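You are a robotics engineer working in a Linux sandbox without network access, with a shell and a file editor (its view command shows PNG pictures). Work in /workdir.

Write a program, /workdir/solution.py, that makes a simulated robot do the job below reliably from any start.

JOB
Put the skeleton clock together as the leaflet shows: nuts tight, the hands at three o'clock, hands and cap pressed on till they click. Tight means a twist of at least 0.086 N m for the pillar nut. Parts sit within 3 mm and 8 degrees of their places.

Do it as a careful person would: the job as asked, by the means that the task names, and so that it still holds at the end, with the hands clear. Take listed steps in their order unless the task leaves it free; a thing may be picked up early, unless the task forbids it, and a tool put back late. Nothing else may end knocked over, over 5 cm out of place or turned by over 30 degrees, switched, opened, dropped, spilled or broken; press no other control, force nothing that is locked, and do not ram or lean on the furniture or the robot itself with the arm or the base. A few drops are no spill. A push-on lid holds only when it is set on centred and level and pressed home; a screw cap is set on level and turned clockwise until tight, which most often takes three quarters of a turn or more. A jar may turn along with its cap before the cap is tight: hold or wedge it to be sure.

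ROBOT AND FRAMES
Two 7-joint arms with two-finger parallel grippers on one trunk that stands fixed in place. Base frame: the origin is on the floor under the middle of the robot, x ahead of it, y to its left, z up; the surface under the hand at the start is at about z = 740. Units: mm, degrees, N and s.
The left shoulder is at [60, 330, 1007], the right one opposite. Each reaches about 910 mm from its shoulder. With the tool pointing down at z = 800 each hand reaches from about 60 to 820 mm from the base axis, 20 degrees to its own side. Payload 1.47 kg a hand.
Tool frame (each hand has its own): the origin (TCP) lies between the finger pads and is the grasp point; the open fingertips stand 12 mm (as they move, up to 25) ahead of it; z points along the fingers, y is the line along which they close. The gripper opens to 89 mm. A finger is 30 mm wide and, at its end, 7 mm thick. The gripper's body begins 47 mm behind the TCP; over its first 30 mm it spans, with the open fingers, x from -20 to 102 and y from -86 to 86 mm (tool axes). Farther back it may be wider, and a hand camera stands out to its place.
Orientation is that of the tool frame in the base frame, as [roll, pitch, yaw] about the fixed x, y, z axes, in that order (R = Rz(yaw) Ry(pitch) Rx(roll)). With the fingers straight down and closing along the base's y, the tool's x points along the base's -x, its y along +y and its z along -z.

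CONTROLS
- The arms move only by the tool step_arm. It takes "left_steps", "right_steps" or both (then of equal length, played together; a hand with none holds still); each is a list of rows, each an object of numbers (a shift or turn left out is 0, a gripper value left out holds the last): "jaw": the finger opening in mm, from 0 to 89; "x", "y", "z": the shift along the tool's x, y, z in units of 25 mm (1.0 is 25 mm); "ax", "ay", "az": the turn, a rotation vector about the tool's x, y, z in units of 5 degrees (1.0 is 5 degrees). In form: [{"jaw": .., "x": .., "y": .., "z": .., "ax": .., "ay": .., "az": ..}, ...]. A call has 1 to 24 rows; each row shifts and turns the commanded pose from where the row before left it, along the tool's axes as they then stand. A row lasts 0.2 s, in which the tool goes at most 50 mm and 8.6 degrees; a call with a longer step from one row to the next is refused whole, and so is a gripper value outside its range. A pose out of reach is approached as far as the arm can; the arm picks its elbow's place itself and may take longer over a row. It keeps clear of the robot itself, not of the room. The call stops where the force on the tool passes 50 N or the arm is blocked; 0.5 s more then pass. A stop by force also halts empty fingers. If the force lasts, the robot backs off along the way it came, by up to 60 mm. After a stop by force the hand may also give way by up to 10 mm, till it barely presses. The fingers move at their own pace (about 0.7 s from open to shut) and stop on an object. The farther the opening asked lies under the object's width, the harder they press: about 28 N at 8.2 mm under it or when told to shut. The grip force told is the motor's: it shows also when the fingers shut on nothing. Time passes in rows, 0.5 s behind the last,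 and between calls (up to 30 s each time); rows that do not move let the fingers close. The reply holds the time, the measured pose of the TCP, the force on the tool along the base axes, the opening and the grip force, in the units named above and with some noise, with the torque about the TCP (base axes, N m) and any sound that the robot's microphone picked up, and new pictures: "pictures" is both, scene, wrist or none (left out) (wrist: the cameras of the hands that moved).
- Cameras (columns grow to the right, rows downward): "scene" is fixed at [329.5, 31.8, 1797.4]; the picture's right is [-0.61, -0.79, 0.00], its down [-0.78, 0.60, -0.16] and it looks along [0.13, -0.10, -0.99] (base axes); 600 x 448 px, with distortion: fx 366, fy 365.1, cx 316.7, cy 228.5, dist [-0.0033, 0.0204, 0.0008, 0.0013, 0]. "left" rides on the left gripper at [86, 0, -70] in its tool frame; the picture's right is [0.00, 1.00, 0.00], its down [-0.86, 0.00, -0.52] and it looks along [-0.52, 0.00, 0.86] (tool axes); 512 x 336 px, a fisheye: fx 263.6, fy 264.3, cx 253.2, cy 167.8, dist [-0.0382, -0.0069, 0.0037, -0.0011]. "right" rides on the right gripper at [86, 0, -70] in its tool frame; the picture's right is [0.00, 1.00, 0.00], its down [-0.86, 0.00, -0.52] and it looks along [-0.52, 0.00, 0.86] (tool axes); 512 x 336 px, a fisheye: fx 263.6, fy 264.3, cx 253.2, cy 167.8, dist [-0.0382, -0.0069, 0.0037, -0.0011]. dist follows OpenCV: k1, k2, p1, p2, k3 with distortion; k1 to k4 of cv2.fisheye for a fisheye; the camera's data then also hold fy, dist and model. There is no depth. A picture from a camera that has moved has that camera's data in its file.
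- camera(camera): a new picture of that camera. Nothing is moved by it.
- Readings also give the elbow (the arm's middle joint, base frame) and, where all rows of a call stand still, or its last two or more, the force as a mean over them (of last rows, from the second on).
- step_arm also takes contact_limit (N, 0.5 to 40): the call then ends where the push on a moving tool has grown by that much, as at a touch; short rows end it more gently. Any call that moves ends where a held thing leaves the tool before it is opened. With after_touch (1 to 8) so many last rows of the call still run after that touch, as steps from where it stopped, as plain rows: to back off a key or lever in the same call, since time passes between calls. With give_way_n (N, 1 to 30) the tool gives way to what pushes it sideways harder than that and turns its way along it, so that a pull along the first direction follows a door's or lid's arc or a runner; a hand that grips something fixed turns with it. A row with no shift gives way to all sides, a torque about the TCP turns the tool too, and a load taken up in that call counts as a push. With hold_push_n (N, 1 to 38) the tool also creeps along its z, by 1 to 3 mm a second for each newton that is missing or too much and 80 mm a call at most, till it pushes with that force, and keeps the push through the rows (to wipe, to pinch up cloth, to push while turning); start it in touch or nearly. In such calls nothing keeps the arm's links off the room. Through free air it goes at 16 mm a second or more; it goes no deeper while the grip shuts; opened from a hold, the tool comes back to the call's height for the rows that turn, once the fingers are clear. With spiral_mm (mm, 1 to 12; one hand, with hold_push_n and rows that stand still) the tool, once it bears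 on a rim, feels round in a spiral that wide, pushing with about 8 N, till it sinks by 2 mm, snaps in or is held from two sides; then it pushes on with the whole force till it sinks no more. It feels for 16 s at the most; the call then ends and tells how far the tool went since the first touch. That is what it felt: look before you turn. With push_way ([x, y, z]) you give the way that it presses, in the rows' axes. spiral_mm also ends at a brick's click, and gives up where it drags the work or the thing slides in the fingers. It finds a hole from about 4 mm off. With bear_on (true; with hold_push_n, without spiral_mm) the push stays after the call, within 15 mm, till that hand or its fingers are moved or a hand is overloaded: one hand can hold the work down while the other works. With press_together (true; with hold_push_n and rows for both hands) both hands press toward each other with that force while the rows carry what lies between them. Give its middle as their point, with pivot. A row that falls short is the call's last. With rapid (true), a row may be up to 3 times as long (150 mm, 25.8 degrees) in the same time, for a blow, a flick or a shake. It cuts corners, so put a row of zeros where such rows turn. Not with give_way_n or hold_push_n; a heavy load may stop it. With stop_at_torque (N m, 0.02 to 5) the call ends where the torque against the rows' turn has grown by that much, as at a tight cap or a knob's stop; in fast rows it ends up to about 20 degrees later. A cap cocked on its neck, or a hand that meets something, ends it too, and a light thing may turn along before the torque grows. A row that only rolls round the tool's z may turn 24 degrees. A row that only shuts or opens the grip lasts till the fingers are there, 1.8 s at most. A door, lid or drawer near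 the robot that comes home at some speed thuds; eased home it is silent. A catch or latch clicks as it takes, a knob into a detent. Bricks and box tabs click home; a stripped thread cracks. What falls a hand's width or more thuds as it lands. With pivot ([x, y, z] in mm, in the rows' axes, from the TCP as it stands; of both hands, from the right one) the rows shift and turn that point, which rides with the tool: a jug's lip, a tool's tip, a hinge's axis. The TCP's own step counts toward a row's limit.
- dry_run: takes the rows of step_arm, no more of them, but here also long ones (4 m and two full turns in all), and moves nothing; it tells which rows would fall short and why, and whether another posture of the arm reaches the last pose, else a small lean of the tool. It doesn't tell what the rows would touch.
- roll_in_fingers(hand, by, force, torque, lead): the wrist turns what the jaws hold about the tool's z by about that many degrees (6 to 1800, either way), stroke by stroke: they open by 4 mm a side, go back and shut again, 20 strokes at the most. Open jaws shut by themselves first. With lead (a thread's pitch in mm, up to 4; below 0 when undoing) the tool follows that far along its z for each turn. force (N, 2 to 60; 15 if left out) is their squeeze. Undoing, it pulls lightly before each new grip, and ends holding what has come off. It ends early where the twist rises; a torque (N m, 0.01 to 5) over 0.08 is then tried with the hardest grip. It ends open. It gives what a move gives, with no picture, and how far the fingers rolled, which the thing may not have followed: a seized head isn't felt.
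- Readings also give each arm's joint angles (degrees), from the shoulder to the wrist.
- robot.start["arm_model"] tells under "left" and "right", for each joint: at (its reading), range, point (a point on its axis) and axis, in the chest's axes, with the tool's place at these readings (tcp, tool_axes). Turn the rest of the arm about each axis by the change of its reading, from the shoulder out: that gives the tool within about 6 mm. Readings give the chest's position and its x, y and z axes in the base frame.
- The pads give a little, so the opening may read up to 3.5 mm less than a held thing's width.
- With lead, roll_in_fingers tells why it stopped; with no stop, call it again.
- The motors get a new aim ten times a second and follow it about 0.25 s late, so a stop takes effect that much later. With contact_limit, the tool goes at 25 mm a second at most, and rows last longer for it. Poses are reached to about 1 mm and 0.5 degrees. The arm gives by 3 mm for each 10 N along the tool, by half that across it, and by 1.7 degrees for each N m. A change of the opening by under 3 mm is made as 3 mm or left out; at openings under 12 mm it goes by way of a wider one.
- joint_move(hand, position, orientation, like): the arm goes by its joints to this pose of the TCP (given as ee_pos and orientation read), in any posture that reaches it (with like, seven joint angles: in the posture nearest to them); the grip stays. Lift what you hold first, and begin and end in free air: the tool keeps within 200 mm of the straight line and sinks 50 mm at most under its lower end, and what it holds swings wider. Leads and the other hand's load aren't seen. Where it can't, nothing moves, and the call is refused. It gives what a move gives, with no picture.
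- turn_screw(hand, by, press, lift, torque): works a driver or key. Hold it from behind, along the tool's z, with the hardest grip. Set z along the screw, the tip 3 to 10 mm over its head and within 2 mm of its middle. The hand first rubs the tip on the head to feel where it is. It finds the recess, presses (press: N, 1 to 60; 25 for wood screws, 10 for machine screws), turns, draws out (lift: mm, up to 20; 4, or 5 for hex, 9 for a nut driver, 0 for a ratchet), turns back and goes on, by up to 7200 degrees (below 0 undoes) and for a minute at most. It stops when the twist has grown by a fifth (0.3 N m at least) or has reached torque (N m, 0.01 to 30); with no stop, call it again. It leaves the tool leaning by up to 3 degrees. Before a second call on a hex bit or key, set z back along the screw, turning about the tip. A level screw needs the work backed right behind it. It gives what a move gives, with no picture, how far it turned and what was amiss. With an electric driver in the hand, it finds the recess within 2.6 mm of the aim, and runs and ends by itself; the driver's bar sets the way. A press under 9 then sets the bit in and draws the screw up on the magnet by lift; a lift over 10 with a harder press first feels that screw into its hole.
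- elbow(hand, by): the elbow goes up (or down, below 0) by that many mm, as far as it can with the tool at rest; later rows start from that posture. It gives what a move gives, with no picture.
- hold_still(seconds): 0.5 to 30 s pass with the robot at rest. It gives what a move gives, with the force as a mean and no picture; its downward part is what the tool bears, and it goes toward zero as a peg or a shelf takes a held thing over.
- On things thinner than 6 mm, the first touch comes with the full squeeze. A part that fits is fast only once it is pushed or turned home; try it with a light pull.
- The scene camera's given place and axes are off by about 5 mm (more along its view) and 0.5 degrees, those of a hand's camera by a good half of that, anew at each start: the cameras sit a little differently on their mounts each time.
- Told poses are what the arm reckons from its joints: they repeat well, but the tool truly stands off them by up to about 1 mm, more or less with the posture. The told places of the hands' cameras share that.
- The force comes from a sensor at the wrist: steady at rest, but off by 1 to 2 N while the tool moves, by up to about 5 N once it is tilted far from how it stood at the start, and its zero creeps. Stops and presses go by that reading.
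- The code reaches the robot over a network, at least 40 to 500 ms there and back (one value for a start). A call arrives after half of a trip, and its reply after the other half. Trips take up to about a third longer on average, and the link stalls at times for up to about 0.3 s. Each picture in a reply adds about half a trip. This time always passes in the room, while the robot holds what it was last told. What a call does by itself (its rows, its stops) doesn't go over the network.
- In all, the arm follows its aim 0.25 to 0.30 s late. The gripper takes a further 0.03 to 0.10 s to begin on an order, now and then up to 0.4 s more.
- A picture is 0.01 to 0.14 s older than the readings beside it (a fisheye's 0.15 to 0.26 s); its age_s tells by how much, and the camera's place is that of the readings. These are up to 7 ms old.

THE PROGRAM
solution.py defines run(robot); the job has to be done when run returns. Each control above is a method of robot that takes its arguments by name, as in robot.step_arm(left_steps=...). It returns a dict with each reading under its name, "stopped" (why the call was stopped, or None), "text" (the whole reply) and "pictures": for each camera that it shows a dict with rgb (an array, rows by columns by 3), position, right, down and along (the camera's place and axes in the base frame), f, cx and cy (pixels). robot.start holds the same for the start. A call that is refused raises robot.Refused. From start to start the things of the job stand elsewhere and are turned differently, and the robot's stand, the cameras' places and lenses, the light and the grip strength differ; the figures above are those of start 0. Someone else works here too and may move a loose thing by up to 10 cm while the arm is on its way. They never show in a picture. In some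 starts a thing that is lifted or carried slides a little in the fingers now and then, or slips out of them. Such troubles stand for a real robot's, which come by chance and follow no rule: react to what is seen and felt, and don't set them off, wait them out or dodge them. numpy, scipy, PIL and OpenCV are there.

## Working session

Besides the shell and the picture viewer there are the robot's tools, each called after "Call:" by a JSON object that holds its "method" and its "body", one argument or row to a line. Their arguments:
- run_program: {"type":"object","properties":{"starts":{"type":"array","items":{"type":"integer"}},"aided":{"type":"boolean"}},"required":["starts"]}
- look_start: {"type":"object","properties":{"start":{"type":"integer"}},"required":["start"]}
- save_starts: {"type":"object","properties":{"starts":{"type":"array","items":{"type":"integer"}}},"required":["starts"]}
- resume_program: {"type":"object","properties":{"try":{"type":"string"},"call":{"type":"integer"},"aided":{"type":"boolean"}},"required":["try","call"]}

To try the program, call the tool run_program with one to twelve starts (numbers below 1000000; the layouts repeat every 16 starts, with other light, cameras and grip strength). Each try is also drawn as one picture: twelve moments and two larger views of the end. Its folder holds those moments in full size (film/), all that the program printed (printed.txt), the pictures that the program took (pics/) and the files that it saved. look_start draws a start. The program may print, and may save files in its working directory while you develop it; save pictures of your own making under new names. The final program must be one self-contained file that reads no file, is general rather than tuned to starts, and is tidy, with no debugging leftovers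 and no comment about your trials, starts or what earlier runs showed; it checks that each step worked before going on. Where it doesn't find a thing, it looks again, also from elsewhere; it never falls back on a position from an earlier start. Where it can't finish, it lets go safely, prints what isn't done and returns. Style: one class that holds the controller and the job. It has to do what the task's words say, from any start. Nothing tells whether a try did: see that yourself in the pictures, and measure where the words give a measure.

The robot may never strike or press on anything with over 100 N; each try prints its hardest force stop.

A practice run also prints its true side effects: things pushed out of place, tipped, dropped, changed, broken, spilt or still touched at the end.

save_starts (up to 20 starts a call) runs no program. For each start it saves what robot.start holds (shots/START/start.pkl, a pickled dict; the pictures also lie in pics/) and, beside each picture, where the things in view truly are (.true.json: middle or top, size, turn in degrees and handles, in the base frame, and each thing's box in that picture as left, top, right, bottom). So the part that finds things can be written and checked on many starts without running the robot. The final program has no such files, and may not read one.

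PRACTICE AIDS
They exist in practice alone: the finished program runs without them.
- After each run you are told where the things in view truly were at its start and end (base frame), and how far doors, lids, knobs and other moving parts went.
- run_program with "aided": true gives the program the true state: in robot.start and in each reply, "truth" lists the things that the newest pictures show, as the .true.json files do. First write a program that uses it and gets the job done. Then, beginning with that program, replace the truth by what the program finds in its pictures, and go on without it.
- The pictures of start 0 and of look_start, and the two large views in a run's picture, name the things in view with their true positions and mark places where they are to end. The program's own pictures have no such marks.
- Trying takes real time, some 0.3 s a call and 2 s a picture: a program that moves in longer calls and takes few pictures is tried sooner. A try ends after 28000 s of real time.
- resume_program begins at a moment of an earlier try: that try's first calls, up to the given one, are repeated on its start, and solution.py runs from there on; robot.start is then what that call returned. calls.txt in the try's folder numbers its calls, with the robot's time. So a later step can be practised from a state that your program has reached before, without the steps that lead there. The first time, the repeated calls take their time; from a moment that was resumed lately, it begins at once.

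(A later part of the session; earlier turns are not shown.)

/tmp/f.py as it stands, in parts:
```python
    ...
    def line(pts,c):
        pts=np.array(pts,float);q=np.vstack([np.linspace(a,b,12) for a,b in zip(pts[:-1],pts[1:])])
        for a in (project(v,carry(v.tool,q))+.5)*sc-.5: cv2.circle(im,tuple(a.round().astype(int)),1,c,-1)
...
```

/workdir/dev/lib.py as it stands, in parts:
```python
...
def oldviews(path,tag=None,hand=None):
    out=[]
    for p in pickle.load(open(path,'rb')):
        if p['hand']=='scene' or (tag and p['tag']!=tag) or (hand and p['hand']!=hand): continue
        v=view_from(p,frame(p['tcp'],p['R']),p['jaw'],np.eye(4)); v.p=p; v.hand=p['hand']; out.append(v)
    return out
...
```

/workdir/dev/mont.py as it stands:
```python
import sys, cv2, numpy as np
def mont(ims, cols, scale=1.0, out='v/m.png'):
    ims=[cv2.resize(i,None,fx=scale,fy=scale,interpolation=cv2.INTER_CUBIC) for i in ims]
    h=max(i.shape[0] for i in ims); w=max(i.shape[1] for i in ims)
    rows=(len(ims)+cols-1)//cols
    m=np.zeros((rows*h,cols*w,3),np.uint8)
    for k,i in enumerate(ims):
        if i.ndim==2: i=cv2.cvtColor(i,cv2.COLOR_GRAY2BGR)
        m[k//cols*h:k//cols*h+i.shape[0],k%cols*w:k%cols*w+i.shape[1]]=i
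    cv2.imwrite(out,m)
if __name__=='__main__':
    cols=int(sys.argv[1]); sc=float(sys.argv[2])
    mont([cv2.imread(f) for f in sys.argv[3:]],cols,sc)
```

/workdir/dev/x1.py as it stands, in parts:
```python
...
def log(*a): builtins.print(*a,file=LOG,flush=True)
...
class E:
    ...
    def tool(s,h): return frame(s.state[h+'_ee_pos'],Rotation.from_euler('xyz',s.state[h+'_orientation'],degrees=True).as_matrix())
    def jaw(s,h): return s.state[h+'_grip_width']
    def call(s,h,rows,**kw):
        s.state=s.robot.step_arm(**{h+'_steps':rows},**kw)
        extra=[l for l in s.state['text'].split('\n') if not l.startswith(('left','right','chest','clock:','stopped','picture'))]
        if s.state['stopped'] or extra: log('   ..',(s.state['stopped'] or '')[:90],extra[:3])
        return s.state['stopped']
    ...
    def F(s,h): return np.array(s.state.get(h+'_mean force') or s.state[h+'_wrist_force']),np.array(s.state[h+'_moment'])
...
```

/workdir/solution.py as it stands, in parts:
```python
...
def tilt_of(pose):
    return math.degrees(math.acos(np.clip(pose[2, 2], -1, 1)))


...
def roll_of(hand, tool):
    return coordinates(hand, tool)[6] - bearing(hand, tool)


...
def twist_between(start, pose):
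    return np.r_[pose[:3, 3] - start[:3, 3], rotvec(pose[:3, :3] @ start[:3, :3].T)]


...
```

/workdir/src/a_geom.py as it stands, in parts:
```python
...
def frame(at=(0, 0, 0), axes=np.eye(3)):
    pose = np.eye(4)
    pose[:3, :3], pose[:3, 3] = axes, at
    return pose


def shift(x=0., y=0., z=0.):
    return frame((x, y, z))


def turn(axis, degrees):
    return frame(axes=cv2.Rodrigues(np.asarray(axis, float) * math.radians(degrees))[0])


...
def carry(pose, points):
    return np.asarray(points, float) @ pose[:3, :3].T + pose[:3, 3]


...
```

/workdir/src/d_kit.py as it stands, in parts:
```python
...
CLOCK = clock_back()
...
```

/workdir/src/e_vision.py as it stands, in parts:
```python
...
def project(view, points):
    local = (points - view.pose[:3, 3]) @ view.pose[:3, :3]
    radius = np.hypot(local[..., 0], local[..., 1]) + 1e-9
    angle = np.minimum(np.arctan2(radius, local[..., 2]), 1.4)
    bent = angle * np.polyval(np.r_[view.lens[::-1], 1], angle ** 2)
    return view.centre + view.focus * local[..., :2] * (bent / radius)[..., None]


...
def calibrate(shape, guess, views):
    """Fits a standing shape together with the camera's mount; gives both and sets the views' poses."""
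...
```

```bash
cd /workdir; cut -c1-230 runs/008_start2/log.txt
```

```text
['spring barrel', 'great wheel', 'copper wheel', 'escape wheel', 'blued anchor', 'front plate', 'small wheel', 'hour wheel', 'enamel dial', 'pillar nut', 'pillar nut', 'pillar nut', 'hour hand', 'minute hand', 'centre cap']
calib left 6 [594.66 101.74 740.05] yaw -91.6 tilt 0.2 [-0.84 -2.37 -1.07] [-0.16 -0.02 -0.34]
calib right 5 [594.55 101.32 739.93] yaw -91.8 tilt 0.2 [-0.74 -0.06  4.91] [-0.16 -0.01  0.01]
SKIP spring barrel
== great wheel right merit 14.4 t 52.2
 seen [ 587.05 -293.32  739.89] yaw 140.9 tilt 0.0 guess [ 588. -294.  740.] yaw 141.0 tilt 0.0 0.68
 grip 12.0 28.4 err [-0.15  0.72  0.11] [-0.04 -0.2  -0.1 ] [ 0.03 -0.02  0.  ]
 lifted 12.0 [-0.07 -0.36 -0.14] [ 0.04  0.01 -0.01]
 inhand [ 0.62 -0.3  -0.11] [-0.9   1.03  0.06] 0.48 free [ 1.19  0.11 -0.41] [-1.92  1.6   0.05] 0.51
 inhand [0.17 0.2  0.1 ] [-0.75  0.36  0.07] 0.56 free [0.28 0.35 0.22] [-1.08  0.6   0.08] 0.55
 clock [594.71 101.77 740.06] yaw -91.9 tilt 0.2 0.61 1767 [0.21 0.21 0.16]
  down to 90.9 at [ 0.11  0.24 90.84] [ 0.11  0.01 -0.02] [ 0.  -1.1 -0.1] [0. 0. 0.] 
   .. stopped in row 14 (right hand): the force on the tool changed by as much as was asked; the []
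  down to -3 at [-0.09 -0.36 61.94] [ 0.25  0.   -0.03] [-0.5 -0.4 -0.1] [0.   0.03 0.  ] STOP
   .. stopped in row 3 (right hand): the force on the tool changed by as much as was asked; the  []
  down to -3 at [-0.19 -0.46 59.24] [ 0.25  0.   -0.03] [-0.7 -0.7 -0.2] [ 0.02  0.04 -0.01] STOP
   .. stopped in row 3 (right hand): the force on the tool changed by as much as was asked; the  []
  down to -3 at [-0.19 -0.56 58.04] [ 0.25  0.   -0.03] [-0.1 -0.4 -0.3] [ 0.06 -0.02 -0.01] STOP
   .. stopped in row 2 (right hand): the force on the tool changed by as much as was asked; the  []
  down to -3 at [-0.19 -0.46 56.74] [ 0.18 -0.07 -0.02] [-0.6 -0.6  0. ] [0.02 0.01 0.01] STOP
   .. stopped in row 2 (right hand): the force on the tool changed by as much as was asked; the  []
  down to -3 at [-0.19 -0.36 56.24] [ 0.04  0.08 -0.02] [-0.4 -0.8 -0.1] [ 0.03  0.03 -0.01] STOP
 after [ 0.45  0.26 19.39] yaw -89.9 tilt 0.2 0.72 [([595.0, 101.0, 778.0], 168.0, 0, [759.0, 798.0])]
== copper wheel right merit 14.6 t 82.0
 seen [ 671.98 -224.76  739.93] yaw -174.2 tilt 0.0 guess [ 671.92 -225.01  740.  ] yaw -174.0 tilt 0.0 0.62
 grip 12.0 28.3 err [0.52 0.06 0.77] [ 0.11 -0.31  0.18] [0.08 0.04 0.  ]
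 lifted 12.0 [-0.1  -0.58 -0.28] [ 0.07  0.   -0.01]
 inhand [ 0.99  0.16 -0.42] [-0.34  1.13  0.03] 0.45 free [ 3.07  0.23 -1.68] [-0.64  3.06  0.01] 0.53
 inhand [ 0.44  0.07 -0.01] [-0.18  0.53  0.02] 0.59 free [ 1.31  0.05 -0.2 ] [-0.2   1.58 -0.02] 0.61
 clock [594.47 101.57 740.08] yaw -91.8 tilt 0.1 0.62 1853 [0.21 0.21 0.15]
  down to 35.699999999999996 at [-0.43  0.17 35.52] [ 0.23  0.19 -0.02] [-1.9  1.2  0.5] [0.15 0.1  0.  ] 
   .. stopped in row 16 (right hand): the force on the tool changed by as much as was asked; the []
  down to -3 at [0.07 0.07 0.02] [ 0.01 -0.04 -0.01] [ 0.1 -0.2  0.8] [ 0.06 -0.01  0.01] STOP
 after [32.01 11.61 17.39] yaw 29.4 tilt 0.3 0.74 [([606.0, 69.0, 778.0], -63.0, 0, [759.0, 798.0])]
== escape wheel left merit 15.3 t 113.5
 seen [411.48  90.79 739.92] yaw -0.8 tilt 0.0 guess [411.  91. 740.] yaw -1.0 tilt 0.0 0.62
 grip 12.0 28.3 err [-0.08 -0.39  1.08] [0.33 0.3  0.25] [-0.03  0.01 -0.01]
   .. stopped in row 5 (left hand): the held thing left the tool; the commanded pose is now the  []
 lifted 0.0 [0.28 0.17 0.13] [ 0.02  0.02 -0.01]
 inhand [-0.03  0.38  0.  ] [-0.03  0.03 -0.  ] 0.13 free [-0.42  0.64  0.57] [-0.47  0.18 -0.  ] 0.14
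 inhand [-0.24  0.15 -0.01] [-0.22  0.85  0.01] 0.15 free [1.39 1.86 1.49] [-3.64  5.54  0.04] 0.22
 clock [595.41 101.52 740.32] yaw -91.6 tilt 0.2 0.57 1817 [0.21 0.21 0.15]
  down to 35.699999999999996 at [ 0.27 -0.   35.52] [ 0.08 -0.01 -0.  ] [0.1 0.2 0.2] [-0.02  0.   -0.01] 
   .. stopped in row 14 (left hand): the force on the tool changed by as much as was asked; the  []
  down to -3 at [-0.43 -0.3   8.02] [ 0.08 -0.01 -0.  ] [0.  0.1 0.7] [ 0.    0.01 -0.01] STOP
   .. stopped in row 4 (left hand): the force on the tool changed by as much as was asked; the c []
  down to -3 at [-0.33 -0.4   8.02] [ 0.18  0.02 -0.  ] [-0.3  0.2  0.6] [-0.01 -0.01 -0.01] STOP
 after [17.05 37.48 19.88] yaw 134.5 tilt 0.2 0.12 [([414.0, 94.0, 753.0], -9.0, 69, [726.0, 779.0])]
== blued anchor left merit 11.8 t 137.7
 seen [367.68 -89.41 740.  ] yaw -107.4 tilt 0.1 guess [365.55 -90.93 740.  ] yaw -105.0 tilt 0.0 0.55
 grip 12.0 28.2 err [0.57 0.3  0.3 ] [0.3  0.15 0.34] [-0.03  0.04 -0.01]
 lifted 12.0 [ 0.29  0.04 -0.03] [ 0.02  0.06 -0.01]
 inhand [-0.99 -0.01  0.02] [-1.37 -0.27  0.26] 0.51 free [-3.67  0.29  3.79] [-2.02  1.95 -0.08] 0.61
 inhand [-0.06  0.29  0.03] [-0.63  0.07  0.33] 0.52 free [-0.62  0.77  1.33] [-1.35  1.39 -0.08] 0.53
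 clock [595.1  100.67 740.42] yaw -91.8 tilt 0.2 0.58 1830 [0.21 0.21 0.15]
  down to 35.699999999999996 at [-0.75  0.24 35.8 ] [-0.09  0.2  -0.  ] [-1.7  0.   0.4] [ 0.06  0.16 -0.01] 
   .. stopped in row 16 (left hand): the force on the tool changed by as much as was asked; the  []
  down to -3 at [-0.45  0.64 -0.9 ] [-0.11 -0.02 -0.  ] [ 0.3 -0.1  0.5] [0.01 0.03 0.  ] STOP
 after [-13.15  40.56  19.49] yaw -0.3 tilt 0.5 0.65 [([635.0, 109.0, 778.0], -89.0, 0, [759.0, 798.0])]
== front plate left merit 14.2 t 162.1
 seen [644.78 305.22 751.78] yaw -88.7 tilt 0.1 guess [645.2  305.71 752.  ] yaw -89.0 tilt 0.0 0.73
   .. stopped in row 7 (left hand): the force on the tool changed by as much as was asked; the c []
 grip 14.0 27.4 err [0.   0.29 1.37] [0.4  0.23 0.87] [-0.06 -0.05  0.03]
 lifted 14.0 [ 0.17  0.02 -1.03] [ 0.02  0.07 -0.01]
 inhand [ 0.26 -0.39 -0.02] [ 0.2  -0.42 -0.13] 0.5 free [ 0.31 -0.53 -0.02] [ 0.13 -0.41 -0.1 ] 0.5
 inhand [-0.2  -0.33  0.13] [-0.35  0.16 -0.22] 0.53 free [-0.23 -0.44  0.25] [-0.46  0.2  -0.24] 0.52
 clock [595.4  101.15 740.22] yaw -91.7 tilt 0.2 0.63 1068 [0.21 0.21 0.15]
  down to 50.0 at [-0.48 -0.1  48.98] [ 0.19  0.05 -0.19] [ 0.3  0.  -0.9] [0.04 0.04 0.  ] 
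   .. stopped in row 22 (left hand): the force on the tool changed by as much as was asked; the  []
  down to -3 at [-0.38  0.3  -0.42] [ 0.19  0.05 -0.19] [-0.2  0.   0.9] [0.09 0.08 0.  ] STOP
 after [-0.38 -0.54 58.72] yaw -0.2 tilt 0.3 0.76 [([613.0, 101.0, 808.0], -92.0, 0, [800.0, 817.0])]
== pillar nut left merit 13.0 t 186.7
 seen [ 559.78 -113.73  748.  ] yaw -169.0 tilt 0.0 guess [ 559.86 -114.03  748.  ] yaw -169.0 tilt 0.0 0.79
 grip 19.2 28.2 err [ 0.62 -0.07  0.3 ] [ 0.32 -0.12  0.2 ] [ 0.02  0.05 -0.01]
 lifted 19.2 [0.16 0.05 0.06] [ 0.    0.03 -0.01]
 inhand [-0.4  -0.64 -0.03] [-0.11 -0.38 -0.  ] 0.61 free [-1.61 -0.98  0.99] [ 0.63 -1.07 -0.01] 0.6
 inhand [ 0.25 -0.19  0.15] [ 0.06 -1.23  0.01] 0.73 free [-0.89 -0.23  1.27] [ 0.32 -2.01  0.01] 0.75
 clock [594.04 101.31 740.26] yaw -91.6 tilt 0.2 0.54 1218 [0.23 0.21 0.16]
   .. stopped in row 7 (left hand): the force on the tool changed by as much as was asked; the c []
  down to 4.0 at [ 0.2  -0.14  4.2 ] [ 0.03  0.11 -0.1 ] [0.1 0.1 0.5] [-0.01  0.03 -0.02] STOP
   .. stopped in row 4 (left hand): the force on the tool changed by as much as was asked; the c []
  down to -3 at [ 0.2  -0.14  4.2 ] [ 0.03  0.11 -0.1 ] [0.5 0.1 0.4] [-0.02  0.05 -0.01] STOP
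  roll [ 0.5  -0.04  3.6 ] 29.1 265.4 ['chest axes: [[1.0, 0.0, 0.0], [0.0, 1.0, 0.0], [0.0, 0.0, 1.0]]', 'fingers rolled: 1100.0', 'strokes: 7']
  roll [0.8  1.56 2.9 ] 29.6 341.1 ['fingers rolled: 1031.0', 'strokes: 8', 'stopped: the twist at the wrist rose to the torque asked for']
 after [-0.2  66.51 64.39] yaw -30.5 tilt 0.1 0.73 [([661.0, 100.0, 809.0], -129.0, 0, [804.0, 815.0]), ([599.0, -128.0, 753.0], -97.0, 0, [748.0, 759.0]), ([469.0, -254.0, 746.0], -19.0, 0, [740.0, 751.0])]
== pillar nut right merit 12.8 t 350.8
 seen [ 598.86 -128.29  747.99] yaw -97.0 tilt 0.0 guess [ 598.98 -128.14  748.  ] yaw -97.0 tilt 0.0 0.83
 grip 22.4 27.9 err [-0.86 -0.71 -0.89] [-0.27 -1.11  0.32] [-0.01 -0.09 -0.01]
 lifted 22.4 [-0.33 -0.22 -2.69] [-0.02  0.01  0.  ]
 inhand [-0.12 -1.28 -0.05] [-0.08 -2.08 -0.01] 0.75 free [-0.23 -1.46 -0.02] [ 0.03 -2.44 -0.01] 0.77
 inhand [0.5  0.64 0.15] [ 0.56 -0.53  0.09] 0.31 free [2.37 0.74 2.26] [ 2.7  10.42  0.33] 0.69
 clock [593.11 101.75 740.26] yaw -91.2 tilt 0.1 0.01 1234 [0.44 0.41 0.2 ]
   .. stopped in row 4 (right hand): the force on the tool changed by as much as was asked; the  []
  down to 4.0 at [ 4.53 -0.97 33.98] [ 0.9  -1.12  0.55] [-3.  -2.8  3.1] [ 0.04 -0.01  0.06] STOP
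   .. stopped in row 3 (right hand): the force on the tool changed by as much as was asked; the  []
  down to -3 at [ 4.33 -0.97 33.98] [ 0.85 -1.2   0.45] [-0.8 -0.9  0.6] [ 0.03 -0.06  0.  ] STOP
  roll [ 3.33 -2.47 37.48] 0.0 394.1 ['fingers rolled: 200.0', 'strokes: 2', 'stopped: the grip shut on nothing']
 after [ 56.66 -28.07  64.96] yaw 29.7 tilt 0.0 0.02 [([661.0, 100.0, 809.0], -129.0, 0, [804.0, 815.0]), ([447.0, -133.0, 746.0], 61.0, 0, [740.0, 751.0]), ([469.0, -254.0, 746.0], -19.0, 0, [740.0, 751.0])]
== pillar nut left merit 12.4 t 402.4
 seen [ 468.82 -253.69  740.  ] yaw -19.0 tilt 0.0 guess [ 469.14 -254.05  740.  ] yaw -19.0 tilt 0.0 0.77
 grip 19.2 27.6 err [ 1.08 -0.21  0.2 ] [ 0.44 -0.26  0.48] [0.06 0.06 0.  ]
 lifted 19.2 [ 0.34 -0.16  0.14] [ 0.06  0.02 -0.01]
 inhand [-0.52 -0.96 -0.05] [ 0.04 -0.85  0.  ] 0.8 free [-1.28 -1.25  0.53] [ 0.91 -1.41 -0.01] 0.79
 inhand [-0.1  -0.29  0.01] [ 0.41 -0.5   0.04] 0.56 free [ 0.39 -0.67 -0.56] [ 2.32 -0.55  0.06] 0.56
 clock [595.25 100.23 740.03] yaw -91.6 tilt 0.2 0.33 1315 [0.23 0.26 0.18]
   .. stopped in row 7 (left hand): the force on the tool changed by as much as was asked; the c []
  down to 4.0 at [0.25 0.36 7.61] [ 0.18 -0.14 -0.  ] [0.3 0.3 0.4] [0.02 0.02 0.  ] STOP
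   .. stopped in row 3 (left hand): the force on the tool changed by as much as was asked; the c []
  down to -3 at [0.15 0.46 7.51] [ 0.18 -0.14 -0.  ] [0.4 0.2 0.3] [0.04 0.07 0.  ] STOP
  roll [-1.25  2.56  7.31] 29.1 481.6 ['chest axes: [[1.0, 0.0, 0.0], [0.0, 1.0, 0.0], [0.0, 0.0, 1.0]]', 'fingers rolled: 1050.0', 'strokes: 7']
  roll [-1.25  2.46  5.41] 29.1 550.2 ['chest axes: [[1.0, 0.0, 0.0], [0.0, 1.0, 0.0], [0.0, 0.0, 1.0]]', 'fingers rolled: 1080.0', 'strokes: 7']
  roll [-0.45  1.66  5.01] 29.1 581.0 ['fingers rolled: 183.0', 'strokes: 4', 'stopped: the twist at the wrist rose to the torque asked for']
 after [-56.82 -27.91  65.54] yaw 61.0 tilt 0.2 0.74 [([661.0, 100.0, 809.0], -129.0, 0, [804.0, 815.0]), ([447.0, -133.0, 746.0], 61.0, 0, [740.0, 751.0]), ([568.0, 158.0, 809.0], 167.0, 0, [804.0, 815.0])]
== small wheel left merit 14.2 t 584.4
MOVED {'name': 'small wheel', 'centre': [335.0, -181.0, 749.0], 'size': [32.0, 32.0, 14.0], 'yaw': 70.0, 'tilt': 132, 'foot_top_z': [729.0, 769.0]}
== small wheel left merit 14.4 t 588.7
 seen [ 334.15 -181.38  742.25] yaw 70.1 tilt 0.0 guess [ 335.   -181.    742.25] yaw 70.0 tilt 0.0 0.27
   .. stopped in row 5 (left hand): the force on the tool changed by as much as was asked; the c []
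 grip 4.4 25.8 err [-1.05 -2.12 14.15] [-1.02 -0.35  3.38] [-0.08  0.09 -0.02]
 lifted 2.0 [-0.09 -0.07  0.34] [ 0.02 -0.02 -0.02]
 inhand [-0.32  0.03 -0.06] [0.02 0.73 0.  ] 0.11 free [-2.52 -0.82  1.6 ] [4.02 0.65 0.  ] 0.13
 inhand [ 0.47 -0.07  0.06] [ 0.06 -1.05 -0.  ] 0.07 free [ 1.6  -0.95 -0.41] [ 0.48 -0.15  0.01] 0.12
 clock [594.92 101.55 740.04] yaw -91.5 tilt 0.1 0.4 1593 [0.21 0.22 0.16]
   .. stopped in row 3 (left hand): the force on the tool changed by as much as was asked; the c []
  down to 8 at [-0.14 -0.38 17.18] [-0.17 -0.18 -0.01] [ 0.2 -1.3  1.2] [-0.01 -0.05 -0.02] STOP
   .. stopped in row 3 (left hand): the force on the tool changed by as much as was asked; the c []
  down to -3 at [-0.14 -0.08 16.88] [-0.17 -0.18 -0.01] [-0.4 -0.4  0.7] [ 0.03 -0.02 -0.02] STOP
 after [-24.53 -12.26  62.4 ] yaw 164.3 tilt 0.2 0.1 [([589.0, 120.0, 813.0], 15.0, 130, [794.0, 832.0])]
== hour wheel left merit 15.3 t 609.9
 seen [352.61   1.4  739.98] yaw -120.6 tilt 0.0 guess [353.   1. 740.] yaw -121.0 tilt 0.0 0.75
 grip 12.0 27.9 err [-0.31  0.4   0.72] [-0.04 -0.3   0.39] [ 0.05 -0.02 -0.02]
 lifted 12.0 [-0.05 -0.26  0.19] [ 0.01  0.02 -0.02]
 inhand [0.32 0.21 0.06] [-1.08  2.37  0.17] 0.42 free [ 1.25  0.72 -0.08] [-2.74  4.25  0.18] 0.49
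 inhand [0.22 0.3  0.01] [-0.38  0.22  0.07] 0.48 free [0.3  0.65 0.18] [-1.21  0.79  0.11] 0.51
 clock [594.79 101.24 740.21] yaw -91.3 tilt 0.1 0.36 1420 [0.22 0.23 0.17]
  down to 46.0 at [ 0.24  0.31 46.  ] [ 0.08 -0.01  0.09] [-0.1 -0.4  0.1] [ 0.05 -0.02 -0.01] 
   .. stopped in row 9 (left hand): the force on the tool changed by as much as was asked; the c []
  down to -3 at [-0.16  0.51 29.1 ] [ 0.08 -0.01  0.09] [ 0.  -0.4 -0.2] [ 0.05  0.   -0.01] STOP
   .. stopped in row 3 (left hand): the force on the tool changed by as much as was asked; the c []
  down to -3 at [-0.16  0.31 27.7 ] [ 0.08 -0.01  0.09] [-0.4  0.1  0. ] [ 0.03 -0.03 -0.02] STOP
   .. stopped in row 3 (left hand): the force on the tool changed by as much as was asked; the c []
  down to -3 at [-0.26  0.41 26.3 ] [ 0.08 -0.01  0.09] [0.  0.2 0. ] [ 0.04  0.   -0.02] STOP
   .. stopped in row 3 (left hand): the force on the tool changed by as much as was asked; the c []
  down to -3 at [-0.06  0.51 23.7 ] [ 0.08 -0.01  0.09] [-0.8  0.5  0.1] [ 0.02 -0.05 -0.01] STOP
   .. stopped in row 4 (left hand): the force on the tool changed by as much as was asked; the c []
  down to -3 at [ 0.04  0.31 19.7 ] [ 0.08 -0.01  0.09] [-0.3  0.6  0.6] [ 0.03  0.   -0.01] STOP
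 after [ 0.28  0.14 65.37] yaw -45.0 tilt 0.4 0.21 [([595.0, 102.0, 836.0], -140.0, 2, [823.0, 850.0])]
== enamel dial left merit 15.7 t 637.5
 seen [501.01 302.9  752.09] yaw -88.8 tilt 0.1 guess [501.   302.98 752.  ] yaw -89.0 tilt 0.0 0.65
 grip 33.5 27.7 err [ 0.04  0.02 -0.06] [ 0.17 -0.19  0.59] [0.02 0.   0.  ]
 lifted 33.5 [-0.16 -0.19 -1.02] [-0.06  0.01 -0.02]
 inhand [0.22 0.12 0.21] [0.22 0.48 0.  ] 0.58 free [ 0.3  -0.18  0.76] [0.4  0.31 0.2 ] 0.64
 inhand [-0.68 -1.05 -0.26] [ 1.01 -0.75  0.73] 0.55 free [-0.94 -1.45 -0.33] [ 1.15 -1.16  0.85] 0.65
 clock [595.22 100.89 740.45] yaw -91.1 tilt 0.2 0.4 1001 [0.23 0.23 0.17]
   .. stopped in row 5 (left hand): the force on the tool changed by as much as was asked; the c []
  down to 3.0 at [ 0.9  -3.51 20.84] [-0.06 -1.04 -0.57] [-0.7 -0.2  0.3] [-0.04  0.01 -0.02] STOP
   .. stopped in row 3 (left hand): the force on the tool changed by as much as was asked; the c []
  down to -3 at [ 1.8  -3.41 20.94] [-0.06 -1.04 -0.57] [-0.2 -0.1  0.6] [-0.05  0.02 -0.01] STOP
 after [ 0.    0.18 82.91] yaw -0.2 tilt 1.0 0.21 [([599.0, 97.0, 844.0], -91.0, 9, [822.0, 867.0])]
== hour hand left merit 15.0 t 657.5
MOVED {'name': 'hour hand', 'centre': [485.0, -17.0, 746.0], 'size': [55.0, 13.0, 9.0], 'yaw': -163.0, 'tilt': 90, 'foot_top_z': [738.0, 753.0]}
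== hour hand left merit 14.1 t 660.8
 seen [505.01 -11.7  741.7 ] yaw -163.9 tilt 0.0 guess [503.84 -11.24 741.7 ] yaw -163.0 tilt 0.0 0.0
   .. stopped in row 1 (left hand): the held thing left the tool; the commanded pose is now the  []
   .. stopped in row 5 (left hand): the force on the tool changed by as much as was asked; the c []
 grip 58.0 13.2 err [  0.89 -11.9   37.1 ] [-4.27  1.4  12.53] [ 0.18 -0.01  0.02]
 lifted 60.4 [  0.34 -10.79  13.82] [ 0.23 -0.04 -0.01]
 inhand [0.04 0.05 0.  ] [ 0.   -0.05  0.  ] 0.01 free [0.31 0.06 0.09] [ 0.38 -0.29 -0.47] 0.01
 inhand [ 0.2   0.58 -0.02] [-0.07 -0.22  0.2 ] 0.12 free [ 1.6   0.62 -3.19] [ 0.91 -3.92 -0.9 ] 0.17
 clock [595.76 101.28 740.56] yaw -90.4 tilt 0.3 0.27 570 [0.29 0.27 0.18]
  down to 21.0 at [ 1.11  2.23 16.13] [-0.    0.8   0.44] [ 0.2 -0.2  0.5] [ 0.03  0.03 -0.01] 
  down to -3 at [ 1.31  2.63 -8.07] [0.02 0.9  0.44] [ 0.2 -0.2  0.1] [ 0.02  0.03 -0.01] 
  press 10 [  1.91   2.53 -14.17] [-1.83  1.17  6.86] [ 0.05  0.23 -0.03]
  press 20 [  1.91   2.63 -14.27] [-6.55  3.01 18.73] [ 0.1   0.49 -0.03]
  press 30 [  2.01   2.53 -14.27] [-10.82   4.9   28.59] [ 0.15  0.71 -0.04]
 after [-0.2  -0.06 88.44] yaw -0.3 tilt 0.1 0.2 [([485.0, -17.0, 746.0], -163.0, 90, [738.0, 753.0])]
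== minute hand left merit 13.6 t 695.8
 seen [716.83  58.43 740.02] yaw -2.6 tilt 0.0 guess [716.85  59.11 740.  ] yaw -2.0 tilt 0.0 0.74
   .. stopped in row 6 (left hand): the force on the tool changed by as much as was asked; the c []
 grip 13.2 27.7 err [-0.03  0.07  0.08] [-0.07 -0.3   1.7 ] [-0.01  0.05 -0.02]
 lifted 13.2 [ 0.   -0.26  0.24] [ 0.05  0.01 -0.02]
 inhand [-0.1  -0.47  0.02] [ 0.04 -0.65  0.52] 0.46 free [-1.06 -0.89  0.98] [ 2.84 -1.22  3.2 ] 0.47
 inhand [-0.64  0.29  0.01] [-0.08  0.59  0.19] 0.67 free [-2.36  0.47  1.67] [-0.57  0.32 -0.26] 0.71
 clock [594.75 101.41 740.66] yaw -92.1 tilt 0.4 0.4 550 [0.24 0.32 0.18]
  down to 12.0 at [ 0.02  1.06 11.14] [ 0.11  0.1  -0.1 ] [0.4 2.  0.7] [ 0.1   0.03 -0.01] 
   .. stopped in row 3 (left hand): the force on the tool changed by as much as was asked; the c []
  down to -3 at [-0.08  1.06  8.94] [ 0.11  0.1  -0.1 ] [ 0.3  0.9 -0.1] [ 0.11  0.02 -0.02] STOP
   .. stopped in row 7 (left hand): the force on the tool changed by as much as was asked; the c []
  down to -3 at [0.12 1.16 3.94] [ 0.2  -0.01 -0.  ] [0.2 2.2 0.1] [ 0.1   0.01 -0.02] STOP
   .. stopped in row 5 (left hand): the force on the tool changed by as much as was asked; the c []
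  down to -3 at [0.32 0.86 2.54] [ 0.2  -0.11 -0.  ] [-0.7  2.5  1.1] [ 0.08 -0.03  0.  ] STOP
   .. stopped in row 4 (left hand): the force on the tool changed by as much as was asked; the c []
  down to -3 at [0.22 0.86 2.14] [ 0.4  -0.31  0.19] [-1.   2.4  0.7] [ 0.09 -0.09 -0.01] STOP
   .. stopped in row 3 (left hand): the force on the tool changed by as much as was asked; the c []
  down to -3 at [0.32 0.96 2.24] [-0.09  0.1  -0.3 ] [-0.2  2.9  0.6] [0.14 0.   0.  ] STOP
  press 10 [0.12 1.06 0.64] [-2.32  4.51  8.04] [ 0.18  0.09 -0.01]
  press 20 [0.32 0.96 0.14] [-7.54  7.13 18.37] [ 0.21  0.17 -0.01]
   ..  ['heard: snap']
  press 30 [ 0.42  0.86 -1.26] [-13.13   9.72  28.21] [0.3  0.25 0.02]
 after [ 0.02 -0.24 99.05] yaw 0.7 tilt 0.2 0.6 [([629.0, 101.0, 843.0], -91.0, 0, [839.0, 848.0])]
== centre cap right merit 13.0 t 735.1
 seen [ 580.04 -225.97  740.01] yaw -47.0 tilt 0.0 guess [ 580. -226.  740.] yaw -47.0 tilt 0.0 0.71
 grip 14.0 27.9 err [ 0.46 -0.73 -0.31] [-0.64 -0.17  0.11] [ 0.05 -0.12 -0.01]
 lifted 14.0 [-0.42  0.17 -0.28] [-0.03 -0.05  0.  ]
 inhand [-0.29  0.19 -0.02] [-0.02  1.42 -0.  ] 0.57 free [-0.56  0.19  0.32] [ 0.07  2.25 -0.  ] 0.59
 inhand [ 0.35  0.35 -0.05] [-0.07 -0.11  0.01] 0.54 free [ 2.02  0.48 -1.57] [-0.79  0.38  0.02] 0.57
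 clock [595.12 102.39 740.54] yaw -91.4 tilt 0.4 0.38 541 [0.26 0.26 0.18]
  down to 3.0 at [-0.01 -0.12  2.75] [-0.05 -0.23  0.  ] [-0.9  0.2  0. ] [ 0.02 -0.09  0.  ] 
   .. stopped in row 4 (right hand): the force on the tool changed by as much as was asked; the  []
  down to -3 at [0.29 0.18 1.45] [-0.05 -0.23  0.  ] [-0.9  0.   0.6] [ 0.02 -0.1   0.  ] STOP
   .. stopped in row 4 (right hand): the force on the tool changed by as much as was asked; the  []
  down to -3 at [0.29 0.38 1.45] [ 0.03 -0.02 -0.  ] [-0.7 -0.4  0.9] [ 0.04 -0.07  0.  ] STOP
  press 10 [0.39 0.58 1.15] [-2.66 -2.25  7.89] [-0.02 -0.02  0.01]
   ..  ['heard: snap']
  press 20 [ 0.29  0.68 -1.65] [-5.72 -4.33 16.59] [-0.09  0.    0.  ]
  press 30 [ 1.69  1.88 -8.05] [-6.33 -5.03 24.22] [-0.18  0.   -0.05]
 after [  0.02  -0.03 107.83] yaw 73.9 tilt 0.2 0.6 [([595.0, 102.0, 854.0], -17.0, 0, [848.0, 861.0])]
```

View /workdir/runs/008_start2/film.png

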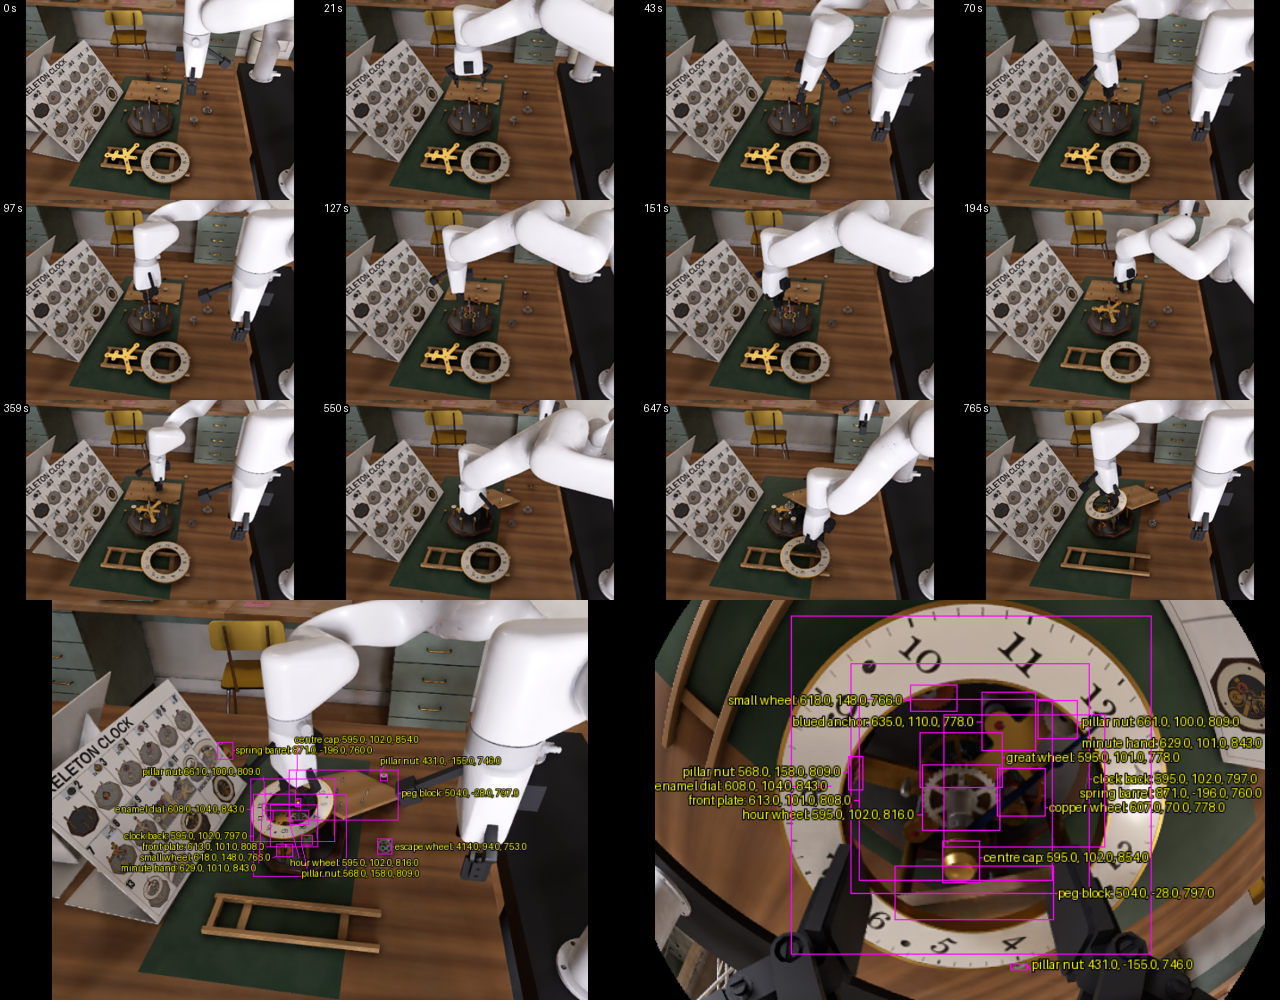

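```bash
cd /workdir
grep -n -B3 roll_in runs/008_start2/calls.txt | head -8
cat > dev/x2.py <<'EOF'
def run(robot):
    s=E(robot);h='left';T0=s.tool(h);log(robot.start.keys(),roll_of(h,T0),s.state['left_joint angles'])
    def rep(tag,pic=False):
        e=twist_between(T0,s.tool(h));t=''
        if pic: t=[(t['centre'],t['yaw'],t['tilt']) for t in s.state['truth'] if (t['name']=='pillar nut' and t['centre'][2]>790) or t['name']=='clock back']
        log(tag,s.state['clock'],e[:3],'roll',round(roll_of(h,s.tool(h))),'tilt',round(180-tilt_of(s.tool(h)),2),s.jaw(h),*s.F(h),t)
    def roll(to,**kw):
        d=roll_of(h,s.tool(h))-to;n=math.ceil(abs(d)/23);return s.call(h,[{'az':d/n/5}]*n,**kw)
    for k in range(10):
        s.call(h,[{'jaw':27}]);roll(135);rep('back')
        s.call(h,[{'jaw':0}]);rep('shut')
        st=roll(-135,hold_push_n=3,stop_at_torque=.12,pictures='wrist');rep('turn',True)
        if st: log(s.state['text'][-300:])
        if k==2: s.call(h,[{}]*2);rep('rest')
EOF
cat src/[a-e]_*.py dev/x1.py dev/x2.py > solution.py
```

```text
92-92 200.6 s step_arm
93-93 202.9 s step_arm
94-94 204.3 s step_arm
95:95 265.4 s roll_in_fingers
96:96 341.1 s roll_in_fingers
--
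108-108 370.4 s step_arm
109-109 371.8 s step_arm
```

Call:
{"method": "resume_program", "body": {
  "try": "008_start2",
  "call": 94,
  "aided": true
}}

```text
start 2: the program ran to its end; ended at 284 s after 41 calls; force stops 0; side effects: ck nut0 is still touched; picture: runs/009_start2/film.png
truly, at the start (base frame, mm): clock back middle [595.0, 101.0, 797.0], turned -92.0 degrees; spring barrel middle [871.0, -196.0, 760.0], turned -75.0 degrees; great wheel middle [588.0, -294.0, 759.0], turned 141.0 degrees; copper wheel middle [672.0, -225.0, 759.0], turned -174.0 degrees; escape wheel middle [411.0, 91.0, 759.0], turned -1.0 degrees; blued anchor middle [365.0, -93.0, 759.0], turned -105.0 degrees; front plate middle [662.0, 306.0, 760.0], turned -89.0 degrees; small wheel middle [592.0, -30.0, 755.0], turned 84.0 degrees; hour wheel middle [353.0, 1.0, 752.0], turned -121.0 degrees; enamel dial middle [501.0, 303.0, 756.0], turned -89.0 degrees; pillar nut middle [560.0, -114.0, 753.0], turned -169.0 degrees; pillar nut middle [599.0, -128.0, 753.0], turned -97.0 degrees; pillar nut middle [469.0, -254.0, 746.0], turned -19.0 degrees; hour hand middle [499.0, -35.0, 752.0], turned -131.0 degrees; minute hand middle [718.0, 92.0, 744.0], turned -2.0 degrees; centre cap middle [580.0, -226.0, 747.0], turned -47.0 degrees
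truly, at the end (base frame, mm): clock back middle [594.0, 101.0, 797.0], turned -92.0 degrees; spring barrel middle [871.0, -196.0, 760.0], turned -75.0 degrees; great wheel middle [594.0, 101.0, 778.0], turned 169.0 degrees; copper wheel middle [605.0, 69.0, 778.0], turned -62.0 degrees; escape wheel middle [414.0, 94.0, 753.0], turned -9.0 degrees; blued anchor middle [633.0, 109.0, 778.0], turned -88.0 degrees; front plate middle [611.0, 101.0, 808.0], turned -91.0 degrees; small wheel middle [592.0, -30.0, 755.0], turned 84.0 degrees; hour wheel middle [353.0, 1.0, 752.0], turned -121.0 degrees; enamel dial middle [500.0, 302.0, 756.0], turned -89.0 degrees; pillar nut middle [660.0, 99.0, 810.0], turned 65.0 degrees; pillar nut middle [599.0, -128.0, 753.0], turned -97.0 degrees; pillar nut middle [469.0, -254.0, 746.0], turned -19.0 degrees; hour hand middle [499.0, -35.0, 752.0], turned -131.0 degrees; minute hand middle [718.0, 92.0, 744.0], turned -2.0 degrees; centre cap middle [580.0, -226.0, 747.0], turned -47.0 degrees
```

```bash
cd /workdir; cut -c1-230 runs/009_start2/log.txt
```

```text
dict_keys(['stopped', 'text', 'clock', 'left_ee_pos', 'left_orientation', 'left_wrist_force', 'left_moment', 'left_grip_width', 'left_gripper_force', 'left_joint angles', 'left_elbow', 'right_ee_pos', 'right_orientation', 'right_w
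back 207.6 [-0.2  0.2 -0.4] roll 135 tilt 1.88 27.2 [0.3 0.1 0.2] [-0.02  0.05 -0.01] 
shut 208.6 [-0.1 -0.4 -0.2] roll 135 tilt 1.7 19.2 [-0.42 -0.4   0.43] [-0.05  0.13 -0.01] 
turn 212.0 [ 0.   0.4 -1.5] roll -135 tilt 1.88 19.2 [-1.  -0.8  2.7] [-0.1   0.01 -0.03] [([595.0, 101.0, 797.0], -92.0, 0), ([661.0, 99.0, 814.0], -34.0, 0)]
back 216.0 [ 0.3  0.4 -2.7] roll 135 tilt 1.9 27.2 [ 0.4 -0.2 -0.1] [ 0.02  0.05 -0.01] 
shut 217.0 [-0.4  0.2 -2.7] roll 135 tilt 1.71 19.6 [-0.76  0.03  0.59] [0.02 0.13 0.  ] 
turn 220.5 [-0.3  0.  -3.6] roll -135 tilt 1.68 19.2 [-3.7  1.1  2. ] [0.05 0.04 0.  ] [([595.0, 101.0, 797.0], -92.0, 0), ([661.0, 99.0, 813.0], 54.0, 0)]
back 225.1 [ 0.2  0.8 -4.9] roll 135 tilt 1.93 27.2 [0.2 0.  0.7] [ 0.01  0.03 -0.01] 
shut 226.1 [-0.2  0.3 -4.9] roll 135 tilt 1.75 19.6 [-1.01  0.14  0.62] [-0.03  0.14 -0.01] 
   .. stopped in row 12 (left hand): the torque grew by the amount asked; the commanded pose is  []
turn 229.8 [-0.1 -0.1 -5.5] roll -96 tilt 1.22 19.2 [-0.5  0.2  0.7] [0.02 0.12 0.  ] [([595.0, 101.0, 797.0], -92.0, 0), ([661.0, 99.0, 813.0], -177.0, 0)]
, -330.0, 1246.9]
left joints allow a turn about the tool's z of: [100.0, -290.0]
chest position: [-0.0, -0.2, 1006.9]
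chest axes: [[1.0, 0.0, 0.0], [0.0, 1.0, 0.0001], [0.0, -0.0001, 1.0]]
stopped in row 12 (left hand): the torque grew by the amount asked; the commanded pose is now the measured one
rest 230.8 [-0.1 -0.1 -5.5] roll -96 tilt 1.3 19.2 [ 0.31 -0.51  0.14] [0.02 0.08 0.  ] 
back 234.6 [-0.3 -0.6 -5.6] roll 135 tilt 1.36 27.2 [ 0.3  0.  -0.3] [-0.02  0.05 -0.02] 
shut 235.6 [ 0.   0.  -5.5] roll 135 tilt 1.26 19.6 [ 0.89 -0.17  0.36] [-0.04  0.09 -0.01] 
   .. stopped in row 4 (left hand): the torque grew by the amount asked; the commanded pose is n []
turn 236.9 [ 0.   0.  -5.6] roll 88 tilt 1.04 19.6 [ 1.5 -0.8  0.6] [-0.01  0.11 -0.02] [([595.0, 101.0, 797.0], -92.0, 0), ([661.0, 99.0, 812.0], 137.0, 0)]
0.2, 1247.0]
left joints allow a turn about the tool's z of: [290.0, -100.0]
chest position: [0.1, -0.1, 1006.9]
chest axes: [[1.0, 0.0, -0.0001], [0.0, 1.0, -0.0001], [0.0001, 0.0001, 1.0]]
stopped in row 4 (left hand): the torque grew by the amount asked; the commanded pose is now the measured one
back 239.3 [ 0.2 -0.5 -5.6] roll 135 tilt 1.36 27.2 [-0.2  0.4  2.8] [ 0.03  0.13 -0.01] 
shut 240.3 [ 0.1  0.1 -5.3] roll 135 tilt 1.36 19.6 [0.59 0.46 0.57] [-0.04  0.05  0.  ] 
   .. stopped in row 5 (left hand): the torque grew by the amount asked; the commanded pose is n []
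turn 241.9 [-1.   0.2 -5.7] roll 56 tilt 0.86 19.6 [1.3 0.5 0.3] [0.01 0.08 0.  ] [([595.0, 101.0, 797.0], -91.0, 0), ([661.0, 100.0, 812.0], 59.0, 0)]
.0, -330.2, 1247.0]
left joints allow a turn about the tool's z of: [250.0, -140.0]
chest position: [0.1, -0.1, 1006.9]
chest axes: [[1.0, 0.0, 0.0], [0.0, 1.0, -0.0001], [0.0, 0.0001, 1.0]]
stopped in row 5 (left hand): the torque grew by the amount asked; the commanded pose is now the measured one
back 244.4 [-1.2 -0.4 -5.5] roll 135 tilt 1.08 26.8 [0.2 0.2 0. ] [-0.03  0.04 -0.02] 
shut 245.4 [-0.3  0.7 -5.7] roll 135 tilt 1.08 19.2 [ 2.19 -0.2  -0.09] [-0.01  0.1  -0.01] 
   .. stopped in row 5 (left hand): the torque grew by the amount asked; the commanded pose is n []
turn 247.4 [-1.3  1.3 -5.9] roll 35 tilt 0.58 19.2 [0.8 0.5 0.7] [ 0.01  0.05 -0.03] [([594.0, 102.0, 797.0], -91.0, 0), ([660.0, 100.0, 812.0], -41.0, 0)]
0, -330.2, 1247.1]
left joints allow a turn about the tool's z of: [230.0, -160.0]
chest position: [-0.0, -0.1, 1006.9]
chest axes: [[1.0, 0.0, 0.0], [0.0, 1.0, -0.0001], [0.0, 0.0001, 1.0]]
stopped in row 5 (left hand): the torque grew by the amount asked; the commanded pose is now the measured one
back 250.1 [-1.2  1.2 -5.4] roll 135 tilt 0.86 27.2 [ 0.5 -0.1  0.1] [ 0.01  0.08 -0.01] 
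shut 251.1 [-1.1  1.8 -5.7] roll 135 tilt 0.86 19.6 [ 2.14  0.05 -0.06] [0.02 0.04 0.  ] 
turn 255.9 [-1.3  1.2 -5.8] roll -135 tilt 0.64 19.6 [0.1 1.3 3.8] [0.09 0.09 0.02] [([594.0, 101.0, 797.0], -91.0, 0), ([660.0, 100.0, 811.0], 51.0, 0)]
back 260.4 [-1.5  1.3 -6. ] roll 136 tilt 0.51 27.2 [ 1.1 -0.3  2.4] [0.03 0.14 0.01] 
shut 261.4 [-1.1  1.4 -5.7] roll 135 tilt 0.64 19.6 [1.47 0.22 2.64] [-0.01  0.18  0.  ] 
turn 265.2 [-1.2  0.9 -5.7] roll -135 tilt 0.64 19.6 [0.  0.8 3.6] [ 0.02  0.13 -0.02] [([594.0, 101.0, 797.0], -91.0, 0), ([660.0, 100.0, 811.0], 142.0, 0)]
back 269.2 [-1.7  1.6 -6.1] roll 135 tilt 0.36 27.2 [-0.6  1.   3.2] [ 0.04  0.16 -0.02] 
shut 270.4 [-1.6  1.1 -5.7] roll 135 tilt 0.95 19.6 [0.58 0.4  3.25] [0.02 0.11 0.  ] 
turn 274.6 [-1.7  0.2 -5.7] roll -135 tilt 0.57 19.2 [-0.8 -0.9  4.5] [-0.04  0.08 -0.01] [([594.0, 101.0, 797.0], -91.0, 0), ([660.0, 99.0, 810.0], -126.0, 0)]
back 279.1 [-1.8  0.7 -6. ] roll 136 tilt 0.61 27.6 [-0.7  0.6  3.1] [ 0.03  0.13 -0.03] 
shut 280.1 [-1.3  0.5 -5.8] roll 136 tilt 0.58 19.2 [-0.8   0.23  3.45] [0.05 0.17 0.01] 
   .. stopped in row 9 (left hand): the torque grew by the amount asked; the commanded pose is n []
turn 283.5 [-1.1  0.  -5.8] roll -34 tilt 0.64 19.2 [ 2.  -0.5  0.3] [-0.13  0.12  0.01] [([594.0, 101.0, 797.0], -92.0, 0), ([660.0, 99.0, 810.0], 65.0, 0)]
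 [-117.0, -329.9, 1247.0]
left joints allow a turn about the tool's z of: [160.0, -230.0]
chest position: [-0.0, -0.2, 1006.9]
chest axes: [[1.0, 0.0, 0.0], [0.0, 1.0, 0.0], [0.0, 0.0, 1.0]]
stopped in row 9 (left hand): the torque grew by the amount asked; the commanded pose is now the measured one
```

```bash
cd /workdir
cat > dev/t2.py <<'EOF'
from lib import *
def ortho(v,c,w,h,res,yaw=-90):
    a,b=np.meshgrid((np.arange(int(w/res))+.5)*res-w/2,h/2-(np.arange(int(h/res))+.5)*res)
    u=project(v,carry(shift(*c)@turn(Z,yaw),np.stack([a,b,0*a],-1))).astype(np.float32)
    im=cv2.remap(v.p['rgb'][...,::-1],u,None,cv2.INTER_CUBIC)
    for k in range(-200,201,20):
        i=int((k+w/2)/res);cv2.line(im,(i,0),(i,8 if k%100 else 20),(255,255,0));j=int((h/2-k)/res);cv2.line(im,(0,j),(8 if k%100 else 20,j),(255,255,0))
    return im
if __name__=='__main__':
  ims=[]
  for hand,c,idx in(('right',(620,-190,748),(5,6)),('left',(520,225,752),(6,7))):
    A=oldviews('runs/006_start0/shots.pkl',None,hand);V=[v for v in A if v.p['tag']=='clock']
    pose,m=calibrate(CLOCK,frame((582,1,740),turn(Z,-89)[:3,:3]),V)
    for v in A: v.pose=v.told@m
    for i in idx: ims.append(ortho(A[i],c,220,340,.5))
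  mont(ims,4,1)
EOF
export OMP_NUM_THREADS=1 OPENBLAS_NUM_THREADS=1; python dev/t2.py
```

```text
(no output)
```

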